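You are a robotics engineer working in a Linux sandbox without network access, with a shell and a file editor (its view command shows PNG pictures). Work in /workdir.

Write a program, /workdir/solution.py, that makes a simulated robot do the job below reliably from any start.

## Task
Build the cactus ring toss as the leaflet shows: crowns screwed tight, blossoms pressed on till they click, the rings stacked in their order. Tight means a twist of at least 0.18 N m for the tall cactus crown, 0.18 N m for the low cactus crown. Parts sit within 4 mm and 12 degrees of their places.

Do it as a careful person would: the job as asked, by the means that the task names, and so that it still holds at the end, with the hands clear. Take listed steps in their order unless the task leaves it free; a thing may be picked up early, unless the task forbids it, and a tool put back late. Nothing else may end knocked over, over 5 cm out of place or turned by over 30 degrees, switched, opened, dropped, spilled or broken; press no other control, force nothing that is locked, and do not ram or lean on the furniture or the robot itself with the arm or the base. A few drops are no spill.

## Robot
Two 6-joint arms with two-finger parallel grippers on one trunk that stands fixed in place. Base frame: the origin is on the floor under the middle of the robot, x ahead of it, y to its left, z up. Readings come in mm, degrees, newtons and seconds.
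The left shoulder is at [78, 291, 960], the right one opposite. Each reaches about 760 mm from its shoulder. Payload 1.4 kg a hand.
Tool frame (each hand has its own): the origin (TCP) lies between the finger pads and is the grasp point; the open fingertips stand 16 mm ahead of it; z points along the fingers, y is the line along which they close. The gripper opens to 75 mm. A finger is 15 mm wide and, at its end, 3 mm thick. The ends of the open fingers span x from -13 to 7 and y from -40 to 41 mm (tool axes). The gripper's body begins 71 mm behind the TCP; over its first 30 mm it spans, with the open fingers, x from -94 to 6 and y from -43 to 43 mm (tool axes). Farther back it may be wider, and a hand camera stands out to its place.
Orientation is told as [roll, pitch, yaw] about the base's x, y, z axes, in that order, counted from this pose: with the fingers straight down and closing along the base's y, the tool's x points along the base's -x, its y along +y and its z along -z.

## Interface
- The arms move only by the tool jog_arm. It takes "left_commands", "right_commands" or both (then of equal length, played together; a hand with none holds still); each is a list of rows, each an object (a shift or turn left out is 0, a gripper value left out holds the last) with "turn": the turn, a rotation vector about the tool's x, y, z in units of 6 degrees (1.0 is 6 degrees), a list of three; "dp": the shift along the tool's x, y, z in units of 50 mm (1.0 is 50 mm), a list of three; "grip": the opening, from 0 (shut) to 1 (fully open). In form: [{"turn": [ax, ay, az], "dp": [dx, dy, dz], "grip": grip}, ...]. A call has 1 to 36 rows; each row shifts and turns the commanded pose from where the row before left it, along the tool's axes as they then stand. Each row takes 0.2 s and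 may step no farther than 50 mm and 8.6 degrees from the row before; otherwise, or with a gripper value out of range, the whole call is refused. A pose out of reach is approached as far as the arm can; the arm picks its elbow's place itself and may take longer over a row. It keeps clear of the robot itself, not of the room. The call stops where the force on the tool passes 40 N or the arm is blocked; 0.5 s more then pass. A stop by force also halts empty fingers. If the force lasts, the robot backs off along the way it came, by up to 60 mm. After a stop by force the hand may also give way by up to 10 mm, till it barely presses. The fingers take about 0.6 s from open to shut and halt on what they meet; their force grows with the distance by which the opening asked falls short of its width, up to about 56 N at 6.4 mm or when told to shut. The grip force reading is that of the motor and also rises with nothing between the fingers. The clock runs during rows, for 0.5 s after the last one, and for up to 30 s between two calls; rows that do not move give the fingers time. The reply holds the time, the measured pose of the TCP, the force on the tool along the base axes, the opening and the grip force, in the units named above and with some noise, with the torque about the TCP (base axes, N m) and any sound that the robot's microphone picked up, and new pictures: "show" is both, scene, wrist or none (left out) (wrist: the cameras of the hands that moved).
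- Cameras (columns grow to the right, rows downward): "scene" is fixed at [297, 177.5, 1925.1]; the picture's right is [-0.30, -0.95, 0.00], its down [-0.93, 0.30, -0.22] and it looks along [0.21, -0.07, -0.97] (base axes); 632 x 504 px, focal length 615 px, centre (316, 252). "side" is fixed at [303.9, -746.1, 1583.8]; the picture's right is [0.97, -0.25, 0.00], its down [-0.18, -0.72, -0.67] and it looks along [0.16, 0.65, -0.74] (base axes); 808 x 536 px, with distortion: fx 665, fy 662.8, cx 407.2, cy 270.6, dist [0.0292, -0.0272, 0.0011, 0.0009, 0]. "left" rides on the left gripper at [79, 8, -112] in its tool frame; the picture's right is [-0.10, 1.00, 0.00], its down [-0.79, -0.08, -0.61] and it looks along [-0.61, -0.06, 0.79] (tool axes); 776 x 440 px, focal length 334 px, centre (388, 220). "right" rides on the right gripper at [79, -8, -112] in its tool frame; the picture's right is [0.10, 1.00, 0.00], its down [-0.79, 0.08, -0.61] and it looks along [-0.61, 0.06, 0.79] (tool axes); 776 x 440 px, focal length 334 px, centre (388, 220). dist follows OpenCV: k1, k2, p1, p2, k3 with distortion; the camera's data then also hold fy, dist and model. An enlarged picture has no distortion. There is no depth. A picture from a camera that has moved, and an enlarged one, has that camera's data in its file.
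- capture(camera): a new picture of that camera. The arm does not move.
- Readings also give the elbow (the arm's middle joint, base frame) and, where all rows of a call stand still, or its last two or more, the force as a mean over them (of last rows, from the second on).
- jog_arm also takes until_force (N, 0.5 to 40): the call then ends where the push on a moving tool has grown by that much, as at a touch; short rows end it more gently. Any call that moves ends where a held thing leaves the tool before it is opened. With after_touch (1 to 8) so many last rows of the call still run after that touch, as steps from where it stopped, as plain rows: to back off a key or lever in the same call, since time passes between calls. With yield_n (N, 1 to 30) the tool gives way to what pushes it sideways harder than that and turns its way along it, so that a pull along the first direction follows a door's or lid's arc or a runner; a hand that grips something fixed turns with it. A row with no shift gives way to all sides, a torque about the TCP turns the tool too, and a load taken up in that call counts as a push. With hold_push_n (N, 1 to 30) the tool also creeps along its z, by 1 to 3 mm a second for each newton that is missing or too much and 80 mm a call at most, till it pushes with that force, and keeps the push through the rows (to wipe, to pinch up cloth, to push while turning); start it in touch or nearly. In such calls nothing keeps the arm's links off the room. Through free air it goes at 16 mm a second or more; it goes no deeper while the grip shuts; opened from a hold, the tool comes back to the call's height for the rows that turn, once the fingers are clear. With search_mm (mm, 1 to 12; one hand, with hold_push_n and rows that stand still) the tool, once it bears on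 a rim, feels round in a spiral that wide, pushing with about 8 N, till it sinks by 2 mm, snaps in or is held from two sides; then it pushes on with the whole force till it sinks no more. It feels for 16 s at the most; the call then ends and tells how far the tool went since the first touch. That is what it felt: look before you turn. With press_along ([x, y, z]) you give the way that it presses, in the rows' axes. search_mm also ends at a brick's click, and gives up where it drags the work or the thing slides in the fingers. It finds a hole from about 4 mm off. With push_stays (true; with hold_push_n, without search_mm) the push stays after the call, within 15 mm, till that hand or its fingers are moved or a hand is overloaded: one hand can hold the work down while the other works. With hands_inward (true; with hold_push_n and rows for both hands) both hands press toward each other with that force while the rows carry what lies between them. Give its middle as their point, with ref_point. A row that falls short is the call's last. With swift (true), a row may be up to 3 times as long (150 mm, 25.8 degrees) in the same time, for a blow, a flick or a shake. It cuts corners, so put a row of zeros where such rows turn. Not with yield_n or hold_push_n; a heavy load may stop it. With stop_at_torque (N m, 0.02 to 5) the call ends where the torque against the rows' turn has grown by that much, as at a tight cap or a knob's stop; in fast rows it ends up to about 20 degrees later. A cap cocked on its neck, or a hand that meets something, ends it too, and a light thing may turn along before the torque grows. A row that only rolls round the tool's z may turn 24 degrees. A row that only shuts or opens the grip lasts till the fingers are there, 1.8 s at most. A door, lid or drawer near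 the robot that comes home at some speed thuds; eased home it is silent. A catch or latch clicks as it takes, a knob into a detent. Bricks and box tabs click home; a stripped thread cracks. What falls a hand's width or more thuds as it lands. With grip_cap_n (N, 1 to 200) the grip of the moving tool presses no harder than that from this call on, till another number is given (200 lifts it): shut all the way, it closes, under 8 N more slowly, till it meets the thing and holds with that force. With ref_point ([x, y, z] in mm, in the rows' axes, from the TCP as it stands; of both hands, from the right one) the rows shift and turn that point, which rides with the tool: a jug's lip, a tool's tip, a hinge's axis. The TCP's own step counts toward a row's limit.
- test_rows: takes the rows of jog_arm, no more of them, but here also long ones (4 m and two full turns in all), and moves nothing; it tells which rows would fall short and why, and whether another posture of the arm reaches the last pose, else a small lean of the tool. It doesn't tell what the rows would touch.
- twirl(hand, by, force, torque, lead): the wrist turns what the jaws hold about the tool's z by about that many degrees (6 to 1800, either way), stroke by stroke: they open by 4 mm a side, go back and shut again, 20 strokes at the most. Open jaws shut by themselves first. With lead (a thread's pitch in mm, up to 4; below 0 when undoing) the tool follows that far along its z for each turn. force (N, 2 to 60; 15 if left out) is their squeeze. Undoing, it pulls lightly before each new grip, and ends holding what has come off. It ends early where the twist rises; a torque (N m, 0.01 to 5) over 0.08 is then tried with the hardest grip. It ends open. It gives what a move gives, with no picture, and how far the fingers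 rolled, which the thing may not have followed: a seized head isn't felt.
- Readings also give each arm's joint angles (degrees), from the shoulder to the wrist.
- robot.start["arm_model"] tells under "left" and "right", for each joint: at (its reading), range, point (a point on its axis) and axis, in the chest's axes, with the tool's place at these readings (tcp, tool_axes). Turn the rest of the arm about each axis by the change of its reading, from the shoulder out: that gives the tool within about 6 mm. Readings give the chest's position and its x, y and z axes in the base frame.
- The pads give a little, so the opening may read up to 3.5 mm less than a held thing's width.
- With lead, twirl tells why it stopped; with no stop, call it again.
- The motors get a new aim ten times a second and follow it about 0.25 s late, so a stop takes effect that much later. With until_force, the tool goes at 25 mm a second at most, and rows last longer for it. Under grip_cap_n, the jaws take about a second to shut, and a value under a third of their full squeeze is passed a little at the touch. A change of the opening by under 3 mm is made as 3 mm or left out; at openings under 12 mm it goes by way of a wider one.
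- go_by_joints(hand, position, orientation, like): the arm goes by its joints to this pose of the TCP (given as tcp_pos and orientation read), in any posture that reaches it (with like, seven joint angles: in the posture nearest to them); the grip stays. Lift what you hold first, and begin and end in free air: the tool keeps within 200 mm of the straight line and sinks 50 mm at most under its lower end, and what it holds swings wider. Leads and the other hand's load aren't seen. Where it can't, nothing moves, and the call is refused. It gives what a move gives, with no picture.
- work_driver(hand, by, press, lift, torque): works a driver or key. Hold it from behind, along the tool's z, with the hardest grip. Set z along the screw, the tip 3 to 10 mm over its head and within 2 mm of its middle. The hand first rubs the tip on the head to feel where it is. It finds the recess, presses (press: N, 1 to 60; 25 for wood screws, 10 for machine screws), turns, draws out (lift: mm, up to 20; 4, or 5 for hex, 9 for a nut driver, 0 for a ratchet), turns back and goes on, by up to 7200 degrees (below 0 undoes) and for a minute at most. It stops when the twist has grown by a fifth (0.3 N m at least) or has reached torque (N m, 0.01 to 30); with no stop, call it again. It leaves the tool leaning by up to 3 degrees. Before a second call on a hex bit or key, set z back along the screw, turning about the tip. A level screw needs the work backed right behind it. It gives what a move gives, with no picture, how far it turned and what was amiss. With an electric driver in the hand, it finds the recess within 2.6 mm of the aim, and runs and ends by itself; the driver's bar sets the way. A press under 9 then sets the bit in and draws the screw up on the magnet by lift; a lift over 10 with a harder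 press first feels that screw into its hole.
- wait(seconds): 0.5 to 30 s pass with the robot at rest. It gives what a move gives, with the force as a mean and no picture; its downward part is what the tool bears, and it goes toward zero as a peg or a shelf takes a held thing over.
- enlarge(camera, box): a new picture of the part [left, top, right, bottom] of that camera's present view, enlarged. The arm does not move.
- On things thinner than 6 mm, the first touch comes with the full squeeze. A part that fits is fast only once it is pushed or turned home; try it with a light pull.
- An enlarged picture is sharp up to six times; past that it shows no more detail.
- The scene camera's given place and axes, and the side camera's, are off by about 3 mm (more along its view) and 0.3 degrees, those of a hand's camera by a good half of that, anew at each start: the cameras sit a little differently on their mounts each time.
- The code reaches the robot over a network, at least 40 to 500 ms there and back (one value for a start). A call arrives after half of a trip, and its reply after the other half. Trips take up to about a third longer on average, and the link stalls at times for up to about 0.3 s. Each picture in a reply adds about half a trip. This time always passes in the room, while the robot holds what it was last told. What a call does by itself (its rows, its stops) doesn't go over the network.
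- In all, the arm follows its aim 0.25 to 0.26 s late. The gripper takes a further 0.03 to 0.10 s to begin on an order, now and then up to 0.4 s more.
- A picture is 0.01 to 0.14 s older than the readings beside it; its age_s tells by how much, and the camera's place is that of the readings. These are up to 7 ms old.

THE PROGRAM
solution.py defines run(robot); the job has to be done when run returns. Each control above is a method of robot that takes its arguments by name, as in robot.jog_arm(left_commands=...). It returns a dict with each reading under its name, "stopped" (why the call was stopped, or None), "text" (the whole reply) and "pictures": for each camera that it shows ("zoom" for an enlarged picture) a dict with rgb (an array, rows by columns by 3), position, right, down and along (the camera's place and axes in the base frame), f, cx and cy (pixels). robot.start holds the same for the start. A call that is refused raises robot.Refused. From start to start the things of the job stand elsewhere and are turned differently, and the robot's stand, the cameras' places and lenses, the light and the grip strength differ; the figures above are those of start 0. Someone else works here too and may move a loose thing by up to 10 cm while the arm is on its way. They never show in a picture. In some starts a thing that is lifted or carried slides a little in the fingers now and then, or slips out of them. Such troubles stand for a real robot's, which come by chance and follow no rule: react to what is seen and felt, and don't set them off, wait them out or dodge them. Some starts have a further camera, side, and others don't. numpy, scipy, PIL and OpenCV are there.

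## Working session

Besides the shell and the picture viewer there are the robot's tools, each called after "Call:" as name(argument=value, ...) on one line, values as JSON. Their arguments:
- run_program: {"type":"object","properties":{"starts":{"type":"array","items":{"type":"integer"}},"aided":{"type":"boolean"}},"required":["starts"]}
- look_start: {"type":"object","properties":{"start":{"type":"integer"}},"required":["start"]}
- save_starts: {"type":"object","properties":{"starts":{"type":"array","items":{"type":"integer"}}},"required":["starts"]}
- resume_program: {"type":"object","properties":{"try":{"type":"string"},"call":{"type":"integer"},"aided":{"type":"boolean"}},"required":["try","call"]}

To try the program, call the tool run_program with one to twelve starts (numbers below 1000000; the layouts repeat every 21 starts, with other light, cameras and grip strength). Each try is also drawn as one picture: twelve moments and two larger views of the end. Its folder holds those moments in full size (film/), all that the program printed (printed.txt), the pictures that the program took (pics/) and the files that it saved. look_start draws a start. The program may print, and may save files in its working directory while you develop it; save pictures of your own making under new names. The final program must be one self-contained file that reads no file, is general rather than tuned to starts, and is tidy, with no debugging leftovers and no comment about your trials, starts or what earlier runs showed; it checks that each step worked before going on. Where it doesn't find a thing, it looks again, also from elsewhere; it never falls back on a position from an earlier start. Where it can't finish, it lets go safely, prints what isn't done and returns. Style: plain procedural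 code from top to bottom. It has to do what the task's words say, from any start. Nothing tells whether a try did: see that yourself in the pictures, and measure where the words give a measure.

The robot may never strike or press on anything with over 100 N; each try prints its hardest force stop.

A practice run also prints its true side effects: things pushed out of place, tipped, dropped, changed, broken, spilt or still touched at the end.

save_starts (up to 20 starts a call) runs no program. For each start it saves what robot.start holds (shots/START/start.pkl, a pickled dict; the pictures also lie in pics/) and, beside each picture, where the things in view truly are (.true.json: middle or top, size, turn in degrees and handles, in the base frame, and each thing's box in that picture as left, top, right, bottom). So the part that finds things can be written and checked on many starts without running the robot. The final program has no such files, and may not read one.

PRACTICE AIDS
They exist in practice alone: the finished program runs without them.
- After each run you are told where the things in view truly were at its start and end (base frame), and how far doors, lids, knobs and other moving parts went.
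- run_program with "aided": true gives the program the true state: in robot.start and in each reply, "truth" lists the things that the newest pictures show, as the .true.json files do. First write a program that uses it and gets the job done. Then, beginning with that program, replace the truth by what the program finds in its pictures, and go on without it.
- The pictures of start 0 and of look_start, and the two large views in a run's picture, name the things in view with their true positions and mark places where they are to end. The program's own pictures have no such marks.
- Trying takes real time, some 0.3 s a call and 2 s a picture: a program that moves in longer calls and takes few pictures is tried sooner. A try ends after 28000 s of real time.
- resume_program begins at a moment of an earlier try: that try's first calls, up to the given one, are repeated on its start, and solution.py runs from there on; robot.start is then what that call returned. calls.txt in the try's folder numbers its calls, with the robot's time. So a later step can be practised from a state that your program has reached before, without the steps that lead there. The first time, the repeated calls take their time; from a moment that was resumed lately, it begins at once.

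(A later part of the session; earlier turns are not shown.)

```bash
cd /workdir; ls; ls src tmp; wc -l src/p*.py
```

```text
__pycache__
build.sh
exp
pics
runs
shots
solution.py
src
start0
tmp
src:
dev.py
devlib.py
draw.py
explib.py
p1_base.py
p2_vision.py
p3_arms.py
p4_look.py
p5_plan.py
replay.py
t_back.py
t_cal.py

tmp:
004_start16.png
004_start9.png
W0.pkl
W1.pkl
a.png
anch0.pkl
anch14.pkl
anch15.pkl
anch16.pkl
anch17.pkl
anch3.pkl
anch4.pkl
anch5.pkl
anch6.pkl
anchor.py
b.png
bk.py
bk2.py
c1.py
c2.py
cal.pkl
cal.py
cal2.py
cal3.py
cal4.py
cal5.py
caldata.pkl
cams.pkl
cams2.pkl
col.py
ctr.py
ctr2.py
e.py
k2.py
k3.py
k4.py
k5.py
k6.py
kin.py
l2.py
l3.py
l4.py
lay.py
loose.py
m1.py
m2.py
m3.py
mkw.py
mont.py
o1.txt
o2.txt
odd.png
pl.py
pp.py
r1.py
r2.py
r3.py
r4.py
reach.py
rep.py
sh.py
sheet.py
sheet0.png
sheet1.png
sheet2.png
sheet2.py
sheet3.png
sheet_side.png
t1.py
tc.py
tf.py
tl.py
top.py
tv.py
v0.py
  275 src/p1_base.py
  407 src/p2_vision.py
  298 src/p3_arms.py
  240 src/p4_look.py
  165 src/p5_plan.py
 1385 total
```

```bash
cd /workdir; cat src/p1_base.py
```

```text
"""Build the cactus ring toss.

The scene camera and both hand cameras feed one map of the table, in which every thing is a solid model
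fitted to its coloured outline. Each part is fetched with a planned grasp (set down and taken anew where
one grasp can't do it), lined up over its post under two cameras, put on, and checked.
Lengths are in mm, angles in degrees, poses are 4 x 4 matrices.
"""
import heapq

import cv2
import numpy as np
from scipy.optimize import least_squares
from scipy.sparse import csr_matrix
from scipy.sparse.csgraph import dijkstra
from scipy.spatial.transform import Rotation


class Record:
    """A bundle of named values."""

    def __init__(self, **fields):
        self.__dict__.update(fields)


class Trouble(Exception):
    """Something did not go as planned, so the step is begun afresh."""


world = Record()

# ---------------------------------------------------------------- poses

X, Y, Z = range(3)
DOWN = np.diag([-1.0, 1, -1, 1])
norm = np.linalg.norm
inverse = np.linalg.inv


def unit(v):
    return v / (norm(v, axis=-1, keepdims=True) + 1e-9)


def shift(p):
    p = np.asarray(p, float)
    T = np.broadcast_to(np.eye(4), p.shape[:-1] + (4, 4)).copy()
    T[..., :3, 3] = p
    return T


def turn(axis, degrees):
    a = np.radians(degrees)
    T = shift(np.zeros(np.shape(a) + (3,)))
    i, j = (axis + 1) % 3, (axis + 2) % 3
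    T[..., i, i] = T[..., j, j] = np.cos(a)
    T[..., j, i], T[..., i, j] = np.sin(a), -np.sin(a)
    return T


def tool(p, yaw, tilt, roll=0):
    """The tool at p, its fingers tilted from straight down towards the bearing yaw."""
    return shift(p) @ turn(Z, yaw) @ turn(Y, -np.asarray(tilt)) @ turn(Z, roll) @ DOWN


def raised(T, height):
    return shift(np.multiply.outer(height, [0, 0, 1])) @ T


def swung(T, centre, degrees):
    return shift(centre) @ turn(Z, degrees) @ shift(-centre) @ T


def placed(T, points):
    return points @ np.swapaxes(T[..., :3, :3], -1, -2) + T[..., None, :3, 3]


def local(T, points):
    return (points - T[:3, 3]) @ T[:3, :3]


def nudged(T, step):
    """T shifted by step[:3] and turned about its own origin by step[3:], both in world axes."""
    moved = shift(T[:3, 3] + step[:3])
    moved[:3, :3] = Rotation.from_rotvec(step[3:], degrees=True).as_matrix() @ T[:3, :3]
    return moved


def gap(A, B):
    """The step that takes B to A."""
    return np.r_[A[:3, 3] - B[:3, 3], Rotation.from_matrix(A[:3, :3] @ B[:3, :3].T).as_rotvec(degrees=True)]


def bearing(v):
    return np.degrees(np.arctan2(v[..., 1], v[..., 0]))


def heading(degrees):
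    return turn(Z, degrees)[..., :3, 0]


def wrapped(angle, period=360):
    return (angle + period / 2) % period - period / 2


def combinations(*axes):
    return [a.ravel() for a in np.meshgrid(*axes, indexing='ij')]


# ---------------------------------------------------------------- the things, as signed distances

OTHER, TABLE, GREEN, LIME, WOOD, YELLOW, ORANGE, RED, PINK, BLUE, WHITE = range(11)
TALL_POST, MID_POST, PEG = -105.5, 15.0, 130.0
BOARD_TOP, RACK_TOP = 24.0, 12.0


def span(a, b):
    return np.sqrt(a * a + b * b)


def corner(a, b):
    return np.minimum(np.maximum(a, b), 0) + span(np.maximum(a, 0), np.maximum(b, 0))


def column(across, z, low, high):
    return corner(across, np.abs(z - (low + high) / 2) - (high - low) / 2)


def plate(x, y, z, half_x, half_y, rounding, height):
    return column(corner(np.abs(x) - half_x + rounding, np.abs(y) - half_y + rounding) - rounding, z, 0, height)


def drum(radius, height):
    return lambda x, y, z: column(span(x, y) - radius, z, 0, height)


def dome(radius, height, cap):
    def shape(x, y, z):
        bulge = np.cbrt((span(x, y) / radius) ** 3 + (np.maximum(z - height + cap, 0) / cap) ** 3)
        return corner((bulge - 1) * radius, -z)
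    return shape


def ring_shape(x, y, z):
    return corner(np.abs(span(x, y) - 25) - 1.2, np.abs(z - 5.5) - 2.7) - 2.8


def limb_shape(x, y, z):
    aside = corner(x - 30, 30 - z) - 18
    tube = np.sqrt(aside ** 2 + y ** 2 + np.maximum(z - 52, 0) ** 2) - 10
    return np.minimum(column(span(x, y) - 16.3, z, 0, 25.3), np.maximum(tube, 8 - x))


def board_shape(x, y, z):
    distance = np.minimum(plate(x, y, z, 179.8, 61.8, 41, BOARD_TOP), column(span(x - PEG, y) - 5, z, 5, 45))
    for post, top in ((TALL_POST, 136), (MID_POST, 88)):
        distance = np.minimum(distance, column(np.maximum(np.abs(x - post), np.abs(y)) - 6, z, 5, top))
    return distance


def rack_shape(x, y, z):
    pegs = span(np.minimum(np.abs(x), np.abs(np.abs(x) - 70)), y) - 4.5
    return np.minimum(plate(x, y, z, 99.5, 55, 5, RACK_TOP), column(pegs, z, 5, 40))


def slope(shape, points):
    steps = np.vstack([np.eye(3), -np.eye(3)]) * 0.3
    values = shape(*np.moveaxis(points[:, None] + steps, -1, 0))
    return unit(values[:, :3] - values[:, 3:])


def spread(points, count):
    """That many of the points, evenly spaced."""
    chosen, distance = [0], norm(points - points[0], axis=1)
    while len(chosen) < count:
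        chosen.append(distance.argmax())
        distance = np.minimum(distance, norm(points - points[chosen[-1]], axis=1))
    return points[chosen]


def round_grips(radius, holds, axis=np.eye(4), spins=np.arange(0, 360, 15)):
    """Tool poses (in the part's frame) that close across a round section, with the width held and a drawback.

    Each hold gives the height on the axis, how far ahead of the TCP the pads touch there, and its drawback.
    """
    hold, spin, tilt = combinations(range(len(holds)), spins, np.arange(-126, 127, 6))
    height, ahead, drawback = np.array(holds)[hold].T
    poses = axis @ tool(np.outer(height, [0, 0, 1]), spin, tilt) @ shift(np.outer(ahead, [-0.15, 0, -1]))
    return poses, np.full(len(poses), 2.0 * radius), drawback


def kind(name, colour, shape, rests, grips=(), pins=(), size=70, fine=1.8):
    """A kind of thing: its colour and shape, how it can lie on a level top and how it can be gripped."""
    grid = np.arange(-size, size, fine)
    points = np.column_stack(combinations(grid, grid[np.abs(grid) < 70], grid[(grid > -3) & (grid < 140)]))
    points = points[np.abs(shape(*points.T) + fine / 4) < fine / 2]
    normals = slope(shape, points)
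    skin = points - normals * shape(*points.T)[:, None]
    middle = (skin.min(0) + skin.max(0)) / 2

    grips = [np.concatenate(values) for values in zip(*grips)] or [None] * 3

    def solid(x, y, z):
        distance = shape(x, y, z)
        for at, top in pins:
            distance = np.minimum(distance, column(span(x - at, y) - 4, z, 5, top))
        return distance

    return Record(name=name, colour=colour, shape=shape, solid=solid, skin=skin, middle=middle, height=skin[:, 2].max(),
                  half=skin.max(0) - middle + [0, 0, 15 * bool(pins)],
                  radius=norm(skin - middle, axis=1).max(), sparse=spread(skin, 40),
                  probes=(skin - 1.5 * normals)[::max(1, len(skin) // 300)],
                  rests=[raised(R, -placed(R, skin)[:, 2].min()) for R in rests],
                  grips=grips[0], widths=grips[1], drawbacks=grips[2])


def all_kinds():
    upright, lying = np.eye(4), turn(Y, 90)
    ribs, around = np.arange(15, 360, 30), np.arange(0, 360, 15)
    limb_rests = [turn(Y, 8) @ turn(X, 90), turn(Y, 8) @ turn(X, -90), turn(Y, 12), upright]
    limb_grips = [round_grips(10, [(44, 3, 0.4), (44, 9, 1)], shift([48, 0, 0])),
                  round_grips(10, [(0, 3, 0.4), (0, 9, 1)], shift([42.7, 0, 17.3]) @ turn(Y, 45), around),
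                  round_grips(10, [(0, 3, 0.2), (0, 9, 0.8)], shift([29, 0, 12]) @ turn(Y, 90), around),
                  round_grips(16.5, [(13, 4, 0), (13, 9, 0.6)], spins=[-15, 15, 165, 195]),
                  round_grips(13, [(0, 4, 2), (0, 9, 2)], shift([-5, 0, 13]) @ turn(Y, 90), [0, 180])]
    kinds = [
        kind('board', WOOD, board_shape, [upright], pins=((TALL_POST, 150), (MID_POST, 102)), size=186, fine=5),
        kind('rack', WOOD, rack_shape, [upright], size=106, fine=3.5),
        kind('long trunk', GREEN, drum(16.1, 40), [upright, lying],
             [round_grips(16.5, [(20, 4, 0.1), (29, 3, 0)], spins=ribs)]),
        kind('short trunk', GREEN, drum(16.1, 22), [upright, lying],
             [round_grips(16.5, [(14, 4, 0), (13, 9, 0.5)], spins=ribs)]),
        kind('cactus arm', GREEN, limb_shape, limb_rests, limb_grips),
        kind('tall crown', GREEN, dome(16.6, 58, 21), [lying, upright],
             [round_grips(16.5, [(22, 4, 0), (34, 4, 0.2)])], [(0, 65)]),
        kind('low crown', GREEN, dome(16.5, 34, 21), [lying, upright],
             [round_grips(16.5, [(14, 4, 0), (14, 9, 0.5)])], [(0, 41)]),
        kind('barrel', LIME, dome(17.9, 64, 18.5), [upright, lying], [round_grips(18.5, [(28, 3, 0), (42, 3, 0.1)])])]
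    for name, colour in (('pink', PINK), ('yellow', YELLOW)):
        kinds.append(kind(name + ' blossom', colour, drum(12.3, 10), [upright], [round_grips(12, [(9.5, 9, 0)])]))
    for name, colour in (('red', RED), ('orange', ORANGE), ('white', WHITE), ('blue', BLUE)):
        kinds.append(kind(name + ' ring', colour, ring_shape, [upright], [round_grips(29, [(9.5, 9, 0)])]))
    return {k.name: k for k in kinds}


KINDS = all_kinds()
NUMBERS = {'long trunk': 2, 'cactus arm': 3}

# How far a pose may stray from what is expected of it: x, y, z and turns about them.
FIXED = np.full(6, 1e-3)
RESTING = np.array([30, 30, 0.5, 1, 1, 30])
LEVEL = np.array([30, 30, 0.1, 0.05, 0.05, 30])
LEANING = np.array([30, 30, 8, 20, 20, 30])
MOUNTED = np.array([0.5, 0.5, 1, 0.7, 0.7, 2])
IN_HAND = np.array([3, 3, 3, 2.5, 2.5, 2.5])
UNCALIBRATED = np.array([15, 15, 15, 5, 5, 5])
CALIBRATED = np.array([2, 2, 2, 0.3, 0.3, 0.3])


def posed(T, play, **fields):
    """A thing or camera at T, which is expected to be there within the given play."""
    return Record(T=T.copy(), expected=T.copy(), play=play, **fields)


def new_thing(what, T, play):
    """A thing on the map. Where the board or a hand carries it, seat is its pose on that carrier."""
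    return posed(T, play, kind=what, carrier=None, seat=None, score=1.0)


def middle_of(thing):
    return placed(thing.T, thing.kind.middle[None])[0]


def loose_parts():
    return [t for t in world.things if not t.carrier and t.kind.grips is not None]
```

```bash
cd /workdir; cat src/p2_vision.py
```

```text
# ---------------------------------------------------------------- pictures

HUES = ((WOOD, 245, 300, 0.19), (GREEN, 185, 231, 0.45), (LIME, 231, 258, 0.5), (YELLOW, 258, 277, 0.56),
        (YELLOW, 258, 284, 0.85), (ORANGE, 292, 325, 0.55), (ORANGE, 284, 325, 0.85), (RED, 340, 375, 0.55),
        (PINK, 18, 55, 0.25), (BLUE, 115, 170, 0.45))


def square(size):
    return np.ones((size, size), np.uint8)


def sample(image, xy, how=cv2.INTER_LINEAR):
    xy = xy.astype(np.float32)
    return cv2.remap(image, xy[..., 0], xy[..., 1], how)


def filled(mask):
    contours = cv2.findContours(mask.astype(np.uint8), cv2.RETR_EXTERNAL, cv2.CHAIN_APPROX_SIMPLE)[0]
    return cv2.drawContours(np.zeros(mask.shape, np.uint8), contours, -1, 1, -1) > 0


def colour_labels(rgb, camera):
    """Name each pixel's colour, judged against the table's own tint in this camera."""
    logs = np.log(cv2.GaussianBlur(rgb, (0, 0), 0.8).astype(np.float32) + 4)
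    u, v, light = logs[..., 0] - logs[..., 1], logs[..., 2] - logs[..., 1], logs[..., 1]
    vivid = ((u < -0.4) & ((v < -0.15) | (v > 0.3)) | (u > 0.9)) & (light > 3.2)
    vivid = cv2.morphologyEx(vivid.astype(np.uint8), cv2.MORPH_OPEN, square(5))
    top = cv2.dilate(vivid, square(31)) > cv2.dilate(vivid, square(13))
    top &= (u > 0.06) & (u < 0.36) & (np.abs(v) < 0.18) & (light > 4)
    tints = world.tints.setdefault(camera, [])
    if top.sum() > 1500:
        tints.append([np.median(u[top]), np.median(v[top])])
    u0, v0 = np.median(tints, axis=0) if tints else (0.2, 0.0)
    u, v = u - u0, v - v0
    strength, hue = np.hypot(u, v), np.degrees(np.arctan2(v, u))
    labels = np.where((strength < 0.16) & (u > -0.105) & (light > 3.5), TABLE, OTHER).astype(np.uint8)
    table = (labels == TABLE).astype(np.float32)
    level = (cv2.blur(table * light, (61, 61)) + 0.05) / (cv2.blur(table, (61, 61)) + 0.01)
    labels[(u <= -0.105) & (u > -0.42) & (np.abs(v) < 0.2) & (light > level - 0.12)] = WHITE
    for colour, low, high, least in HUES:
        labels[((hue - low) % 360 < high - low) & (strength > least) & (light > 2.6)] = colour
    # From afar the yellow blossom is as pale as wood, but it is small and bright.
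    count, patches, boxes, _ = cv2.connectedComponentsWithStats(np.isin(labels, (WOOD, YELLOW)).astype(np.uint8))
    bright = (np.abs(hue + 89) < 8) & (strength > 0.36) & (light > level - 0.15)
    small = (np.bincount(patches[bright], minlength=count) > 0.25 * boxes[:, 4]) & (boxes[:, 2:4].max(1) < 80)
    labels[small[patches]] = YELLOW
    labels[filled(labels == GREEN) & (labels == OTHER)] = GREEN
    for petals in (PINK, YELLOW):
        labels[filled(labels == petals)] = petals
    return labels


def camera_pose(picture):
    T = shift(picture['position'])
    T[:3, :3] = Rotation.from_matrix(np.column_stack([picture[k] for k in ('right', 'down', 'along')])).as_matrix()
    return T


def new_view(picture, camera, eye):
    labels = colour_labels(picture['rgb'], camera)
    return Record(camera=camera, eye=eye, rgb=picture['rgb'], labels=labels, outlines={}, f=picture['f'],
                  centre=np.array([picture['cx'], picture['cy']]) - 0.5)


def pixels(view, points):
    p = local(view.eye.T, points)
    return np.clip(view.centre + view.f * p[..., :2] / np.maximum(p[..., 2:], 1), -9999, 9999)


def rays(view, xy):
    return unit(np.column_stack([(xy - view.centre) / view.f, np.ones(len(xy))])) @ view.eye.T[:3, :3].T


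def at_height(view, xy, z):
    origin, d = view.eye.T[:3, 3], rays(view, xy)
    return origin + d * (z - origin[2]) / np.minimum(d[:, 2:], -1e-3)


def seen_labels(view, points):
    """The colours seen at these points; OTHER where the picture doesn't tell."""
    xy = pixels(view, points).reshape(-1, points.shape[-2], 2)
    return sample(view.labels, xy, cv2.INTER_NEAREST).reshape(points.shape[:-1])


def paint(mask, view, centres, radii):
    depths = local(view.eye.T, centres)[:, 2]
    for xy, radius, depth in zip(pixels(view, centres), np.broadcast_to(radii, depths.shape), depths):
        if depth > 1.5 * radius:
            cv2.circle(mask, (int(xy[0]), int(xy[1])), int(radius * view.f / depth + 1), 1, -1)


def outline(view, colour):
    """Edge points of a colour to a fraction of a pixel, their outward normals and the colour outside."""
    if colour not in view.outlines:
        mask = cv2.morphologyEx((view.labels == colour).astype(np.uint8), cv2.MORPH_OPEN, square(3))
        contours = [c[::2, 0] for c in cv2.findContours(mask, cv2.RETR_LIST, cv2.CHAIN_APPROX_NONE)[0] if len(c) > 14]
        xy = np.vstack(contours + [np.zeros((0, 2), int)])[:30000]
        xy = xy[((xy > 4) & (xy < np.array(mask.shape[::-1]) - 5)).all(1)]
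        if len(xy) == 0:
            view.outlines[colour] = xy, xy, np.zeros(0, int)
            return view.outlines[colour]
        soft = cv2.GaussianBlur(mask.astype(np.float32), (0, 0), 1.6)
        x, y = xy.T
        normals = unit(np.column_stack([soft[y, x - 1] - soft[y, x + 1], soft[y - 1, x] - soft[y + 1, x]]))
        across = xy[:, None] + normals[:, None] * np.arange(-2.5, 3.6, 0.5)[:, None]
        tones = sample(view.rgb.astype(np.float32), across)
        tones -= 0.8 * tones.mean(2, keepdims=True)
        inner, outer = tones[:, :2].mean(1, keepdims=True), tones[:, -2:].mean(1, keepdims=True)
        share = ((tones - outer) * (inner - outer)).sum(2) / (((inner - outer) ** 2).sum(2) + 1e-6)
        edge = 0.5 * np.clip(share, 0, 1).sum(1) - 2.75
        beyond = sample(view.labels, across[:, -1:], cv2.INTER_NEAREST)[:, 0]
        view.outlines[colour] = xy + normals * edge[:, None], normals, beyond
    return view.outlines[colour]


# ---------------------------------------------------------------- fitting models to outlines

def graze(thing, origin, directions):
    """By how much each ray misses the thing (below 0: cuts into it), and where it comes nearest."""
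    what = thing.kind
    start, d = local(thing.T, origin), directions @ thing.T[:3, :3]
    along = d @ (what.middle - start)
    offsets = np.linspace(-what.radius, what.radius, 40 if what.colour == WOOD else 14)
    for _ in range(4):
        tried = along[:, None] + offsets
        distance = what.shape(*(start[i] + tried * d[:, i:i + 1] for i in range(3)))
        best = np.arange(len(d)), distance.argmin(1)
        along, offsets = tried[best], np.linspace(-1, 1, 7) * (offsets[1] - offsets[0])
    return distance[best], start + along[:, None] * d


def matches(view, things, gate):
    """For each thing, the outline points that lie nearer to it than to any other of its colour."""
    origin, found = view.eye.T[:3, 3], []
    for colour in {t.kind.colour for t in things}:
        xy, normals, beyond = outline(view, colour)
        d, least, tried = rays(view, xy), np.full(len(xy), np.inf), []
        keep = np.zeros(len(xy), bool)
        near = {}
        for thing in (t for t in things if t.kind.colour == colour):
            to = middle_of(thing) - origin
            near[thing] = np.flatnonzero((d @ to > 20) & (to @ to - (d @ to) ** 2 < (thing.kind.radius + gate) ** 2))
            keep[near[thing][::1 + len(near[thing]) // (400 if colour == WOOD else 110)]] = True
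        for thing, index in near.items():
            index = index[keep[index]]
            if len(index) > 4:
                miss, points = graze(thing, origin, d[index])
                least[index] = np.minimum(least[index], miss)
                tried.append((thing, index, miss, points))
        for thing, index, miss, points in tried:
            own = (miss <= least[index]) & (miss < gate)
            index, miss, points = index[own], miss[own], points[own]
            if len(index) > 4:
                out = slope(thing.kind.shape, points) @ thing.T[:3, :3].T
                out = unit(out - d[index] * (out * d[index]).sum(1, keepdims=True))
                points = placed(thing.T, points)
                found.append(Record(thing=thing, miss=miss, points=points, out=out, beyond=beyond[index],
                                    facing=((out @ view.eye.T[:3, :2]) * normals[index]).sum(1) > 0.5,
                                    pixel=norm(points - origin, axis=1) / view.f))
    return found


def fit(views, things, scales=(6, 4, 2.5, 1.5, 1, 0.6, 0.5), eyes=True, focus=None):
    """Move the things, and the cameras too, till the models agree with the outlines, above all near the focus."""
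    nodes = list(things) + (list({id(v.eye): v.eye for v in views}.values()) if eyes else [])
    slots = {node: np.arange(6 * i, 6 * i + 6) for i, node in enumerate(nodes)}
    for scale in scales:
        ties = np.eye(6 * len(nodes))
        for thing in (t for t in things if t.carrier):
            thing.expected = thing.carrier.T @ thing.seat
            if thing.carrier in slots:
                lever = np.radians(np.cross(np.eye(3), thing.T[:3, 3] - thing.carrier.T[:3, 3])).T
                ties[np.ix_(slots[thing], slots[thing.carrier])] = -np.eye(6) - np.pad(lever, ((0, 3), (3, 0)))
        springs = ties.T * np.concatenate([node.play ** -2.0 for node in nodes])
        H, pull = springs @ ties, springs @ np.concatenate([gap(node.T, node.expected) for node in nodes])
        for view in views:
            for m in matches(view, things, 3 * scale + 3):
                # Edges that lie in a shadow on the table tell less.
                weight = np.where((m.beyond == OTHER) & (m.points[:, 2] < world.table + 5), 0.2, 1) * m.facing
                weight /= (1 + m.miss ** 2 / (scale ** 2 + m.pixel ** 2)) ** 2
                if focus is not None:
                    weight /= 1 + (norm(m.points - focus, axis=1) / 60) ** 2
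                weight /= (0.04 + 0.25 * m.pixel ** 2 + 0.1 * scale ** 2) * (1 + weight.sum() / 25)
                movers = [(m.thing, -1)] + [(view.eye, 1)] * eyes
                J = np.hstack([sign * np.hstack([m.out, np.radians(np.cross(m.points - node.T[:3, 3], m.out))])
                               for node, sign in movers])
                # The outline as a whole may come out a little fat or thin.
                swell, firmness = J.T @ weight, weight.sum() + 1 / (0.04 + 0.25 * m.pixel.mean() ** 2)
                slot = np.concatenate([slots[node] for node, _ in movers])
                H[np.ix_(slot, slot)] += J.T @ (J * weight[:, None]) - np.outer(swell, swell) / firmness
                pull[slot] += J.T @ (weight * m.miss) - swell * (weight @ m.miss) / firmness
        steps = -np.linalg.solve(H, pull)
        for node, slot in slots.items():
            node.T, node.firmness = nudged(node.T, steps[slot]), H[np.ix_(slot, slot)]


def spill(view, thing, rivals):
    """The share of the thing's rim past which its colour goes on, with no rival to account for it."""
    origin, middle = view.eye.T[:3, 3], middle_of(thing)
    grid = np.linspace(-1, 1, 24) * (thing.kind.radius + 10)
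    points = middle + np.column_stack(combinations(grid, grid)) @ np.linalg.svd((middle - origin)[None])[2][1:]
    d = unit(points - origin)
    miss = graze(thing, origin, d)[0] - 1.5 - 1.5 * norm(middle - origin) / view.f
    rim = (miss > 0) & (miss < thing.kind.radius / 5)
    d = d[rim & (seen_labels(view, points) == thing.kind.colour)]
    for rival in rivals:
        d = d[graze(rival, origin, d)[0] > 3] if len(d) else d
    return len(d) / (rim.sum() + 1)


def cover(view, thing):
    """The shares of the thing's place in the picture that show its colour, and that show bare ground."""
    labels = seen_labels(view, placed(thing.T, thing.kind.probes))
    own = labels == thing.kind.colour
    return own.mean(), np.mean(~own & ((labels == TABLE) | (labels == WOOD)))


def sharpness(view, thing):
    return 1 / (0.5 + norm(middle_of(thing) - view.eye.T[:3, 3]) / view.f)


def best_views(views, thing):
    """The four views that show the thing best, each from another place."""
    ranked = sorted(views, key=lambda v: sum(cover(v, thing)) ** 3 * sharpness(v, thing))
    last = {v.eye: v for v in ranked}
    return [v for v in ranked[::-1] if last[v.eye] is v][:4]


def agreement(views, thing):
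    """How well the pictures bear the thing out (0 to 1), and how much of it they show (in whole views)."""
    colour = thing.kind.colour
    ground = (TABLE,) if colour == WOOD else (TABLE, WOOD)
    rivals = [t for t in world.things if t.kind.colour == colour and t is not thing]
    total = shown = weights = 0.0
    for view in views:
        own, bare = cover(view, thing)
        if own + bare < 0.15:
            continue
        close = 0.0
        for m in matches(view, rivals + [thing], 8):
            if m.thing is thing:
                hit = m.facing / (1 + (m.miss ** 2 / (1 + 2 * m.pixel ** 2)) ** 2)
                stray = np.isin(m.beyond, ground) | (colour == WOOD) & (m.beyond == OTHER) & (m.miss < -3)
                close = hit.sum() / (np.maximum(hit, stray).sum() + 1)
        weight = (own + bare) ** 2 * sharpness(view, thing)
        if thing.kind.name.endswith('crown'):
            pin = placed(thing.T, np.array([[0, 0, thing.kind.height + 3]]))
            close *= 1 - 0.15 * (seen_labels(view, pin)[0] == TABLE)
        total += weight * close * own / (own + bare) * (1 - spill(view, thing, rivals))
        weights += weight
        shown += own + bare
    return total / (weights + 1e-9), shown


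# ---------------------------------------------------------------- finding things

PART_COLOURS = (GREEN, LIME, YELLOW, ORANGE, RED, PINK, BLUE, WHITE)
ANY_WAY = shift(np.zeros((500, 3)))
ANY_WAY[:, :3, :3] = Rotation.random(500, 1).as_matrix()


def ground_under(point):
    for thing in world.things:
        if thing.kind.colour == WOOD and thing.kind.shape(*local(thing.T, point)[:2], 6.0) < 0:
            return world.table + (BOARD_TOP if thing is world.board else RACK_TOP)
    return world.table


def explained(view, colour):
    mask = np.zeros(view.labels.shape, np.uint8)
    for thing in world.things:
        if thing.kind.colour == colour:
            paint(mask, view, placed(thing.T, thing.kind.skin[::7]), 4 + thing.kind.radius / 25)
    return mask


def guesses(view, seed, what, poses, count):
    """Slide the kind's silhouette over the picture near the seed, in each pose; the best fits first."""
    cells, cell = 80, max(2.4, what.radius / 22)
    origin = view.eye.T[:3, 3]
    axes = np.linalg.svd((seed - origin)[None])[2][1:]
    window = seed + (np.moveaxis(np.indices((cells, cells)), 0, -1) - cells // 2) * cell @ axes
    labels = seen_labels(view, window)
    own = labels == what.colour
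    fresh = own & (sample(explained(view, what.colour), pixels(view, window), cv2.INTER_NEAREST) == 0)
    bare = ~own & ((labels == TABLE) | (labels == WOOD))
    spectra = np.fft.rfft2(np.array([fresh + 0.3 * (own & ~fresh) - 1.0 * bare, fresh], np.float32))
    slide = np.fft.fftfreq(cells, 1 / cells)
    allowed = np.hypot(*np.meshgrid(slide, slide)) * cell < min(what.radius + 5, 130)
    found = []
    for T in poses:
        points = (what.skin - what.middle) @ T[:3, :3].T
        body = np.zeros((cells, cells), np.uint8)
        body[tuple(np.round(points @ axes.T / cell).astype(int).T + cells // 2)] = 1
        rim = cv2.dilate(body, square(5)) - body
        both = np.fft.rfft2(np.array([body, rim], np.float32)).conj()
        scores = np.fft.irfft2(spectra[0] * both[0] - spectra[1] * both[1]) * allowed / body.sum()
        i, j = np.unravel_index(scores.argmax(), scores.shape)
        towards = seed + np.array([slide[i], slide[j]]) * cell @ axes - origin
        z = (world.table if what.colour == WOOD else ground_under(origin + towards)) - points[:, 2].min()
        middle = origin + towards * (z - origin[2]) / min(towards[2], -1)
        found.append((scores[i, j], shift(middle - placed(T, what.middle[None])[0]) @ T))
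    best = []
    for score, T in sorted(found, key=lambda f: -f[0]):
        if len(best) < count and all(norm(gap(T, U)[3:]) > 25 for _, U in best):
            best.append((score, T))
    return best


def merit(thing):
    """A small model can hide inside a big thing's outline, so size counts too."""
    return thing.score + thing.kind.radius / 300


def identify(views, view, seed, kinds):
    """The thing of these kinds that best explains the blob at the seed, judged in all the views."""
    def tried(what, T, play):
        thing = new_thing(what, T, play)
        fit(views, [thing], (4, 2.5, 1.5, 1, 0.6), eyes=False)
        thing.score, thing.shown = agreement(views, thing)
        thing.score -= 0.04 * (play is LEANING)
        return thing

    starts = []
    for what in kinds:
        for rest in what.rests:
            level = rest[2, 2] ** 2 > 0.999 and what.name not in ('board', 'rack', 'cactus arm')
            poses = turn(Z, np.arange(0, 360, 360 if level else 10)) @ rest
            starts += [(score + what.radius / 300, what, T) for score, T in guesses(view, seed, what, poses, 4)]
    starts.sort(key=lambda s: -s[0])
    starts = [s for s in starts[:12] if s[0] > max(0.15, starts[0][0] - 0.25)]
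    if not starts:
        return None
    views = best_views(views, new_thing(*starts[0][1:], RESTING))
    found = [tried(what, T, LEVEL if what.colour == WOOD else RESTING) for _, what, T in starts]
    best, limb = max(found, key=merit), KINDS['cactus arm']
    if best.score < 0.88 and best.kind.colour != WOOD:
        found += [tried(t.kind, t.T, LEANING) for t in sorted(found, key=merit)[-3:]]
        if limb in kinds and max(t.score for t in found) < 0.85:
            found += [tried(limb, T, LEANING) for _, T in guesses(view, seed, limb, ANY_WAY, 12)]
    return max(found, key=merit)


def on_table(point):
    """Whether a part could be there: before the robot, within reason, and not on the leaflet."""
    inside = 120 < point[0] < 950 and abs(point[1]) < 750
    return inside and all(fence.kind.solid(*local(fence.T, point)) > 0 for fence in world.fences)


def blobs(view, colour):
    """Points on the table where the view shows this colour and the map has nothing to account for it."""
    mask = ((view.labels == colour) & (explained(view, colour) == 0)).astype(np.uint8)
    mask = cv2.morphologyEx(mask, cv2.MORPH_CLOSE, square(3))
    depth = cv2.distanceTransform(mask, cv2.DIST_L2, 3)
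    least, most = (14, 80) if colour == WOOD else (6, 32) if colour in (GREEN, LIME) else (2.5, 17)
    _, patches, boxes, _ = cv2.connectedComponentsWithStats(mask)
    seeds = []
    for _ in range(60):
        _, width, _, xy = cv2.minMaxLoc(depth)
        if width < 1.3 or len(seeds) > 11:
            break
        point = at_height(view, np.array([xy], float), world.table + 12)[0]
        scale = view.f / norm(point - view.eye.T[:3, 3])
        patch = patches[xy[1], xy[0]]
        if colour == WHITE and not 30 < boxes[patch, 2:4].max() / scale < 130:
            depth[patches == patch] = 0
            continue
        cv2.circle(depth, xy, int(max(2 * width, (100 if colour == WOOD else 30) * scale, 8)), 0, -1)
        around = seen_labels(view, point + heading(np.arange(0, 360, 10)) * (110 if colour == WOOD else 50))
        if least < width / scale < most and scale > 0.35 and on_table(point):
            if np.mean(around == TABLE) > 0.2 or ground_under(point) > world.table:
                seeds.append(point)
    return seeds


def lacking(colour, sure):
    """The kinds of this colour of which the map holds too few for sure."""
    found = [t.kind for t in world.things if t.score > sure or t.carrier]
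    return [k for k in KINDS.values() if k.colour == colour and found.count(k) < NUMBERS.get(k.name, 1)]


def discover(views, colours=PART_COLOURS):
    """Add to the map what the views show and it lacks."""
    for colour in colours:
        for view in views:
            for seed in blobs(view, colour):
                kinds = lacking(colour, 0.9 if colour == GREEN else 0.7)
                near = [t for t in world.things if t.kind.colour == colour]
                if kinds and all(graze(t, view.eye.T[:3, 3], rays(view, pixels(view, seed[None])))[0] > 2 for t in near):
                    thing = identify(views, view, seed, kinds)
                    if thing and thing.score > (0.4 if colour == GREEN else 0.55) and thing.shown > 0.45:
                        admit(thing)


def admit(thing):
    """Put a thing on the map, unless a better one fills its room or is the only one of its kind."""
    def clash(other):
        same = other.kind is thing.kind and thing.kind.colour != GREEN
        return same or np.mean(other.kind.shape(*local(other.T, placed(thing.T, thing.kind.probes)).T) < -2) > 0.15

    rivals = [t for t in world.things if clash(t)]
    if all(not t.carrier and merit(t) < merit(thing) for t in rivals):
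        world.things = [t for t in world.things if t not in rivals] + [thing]
        if thing.kind.name == 'board':
            world.board = thing
```

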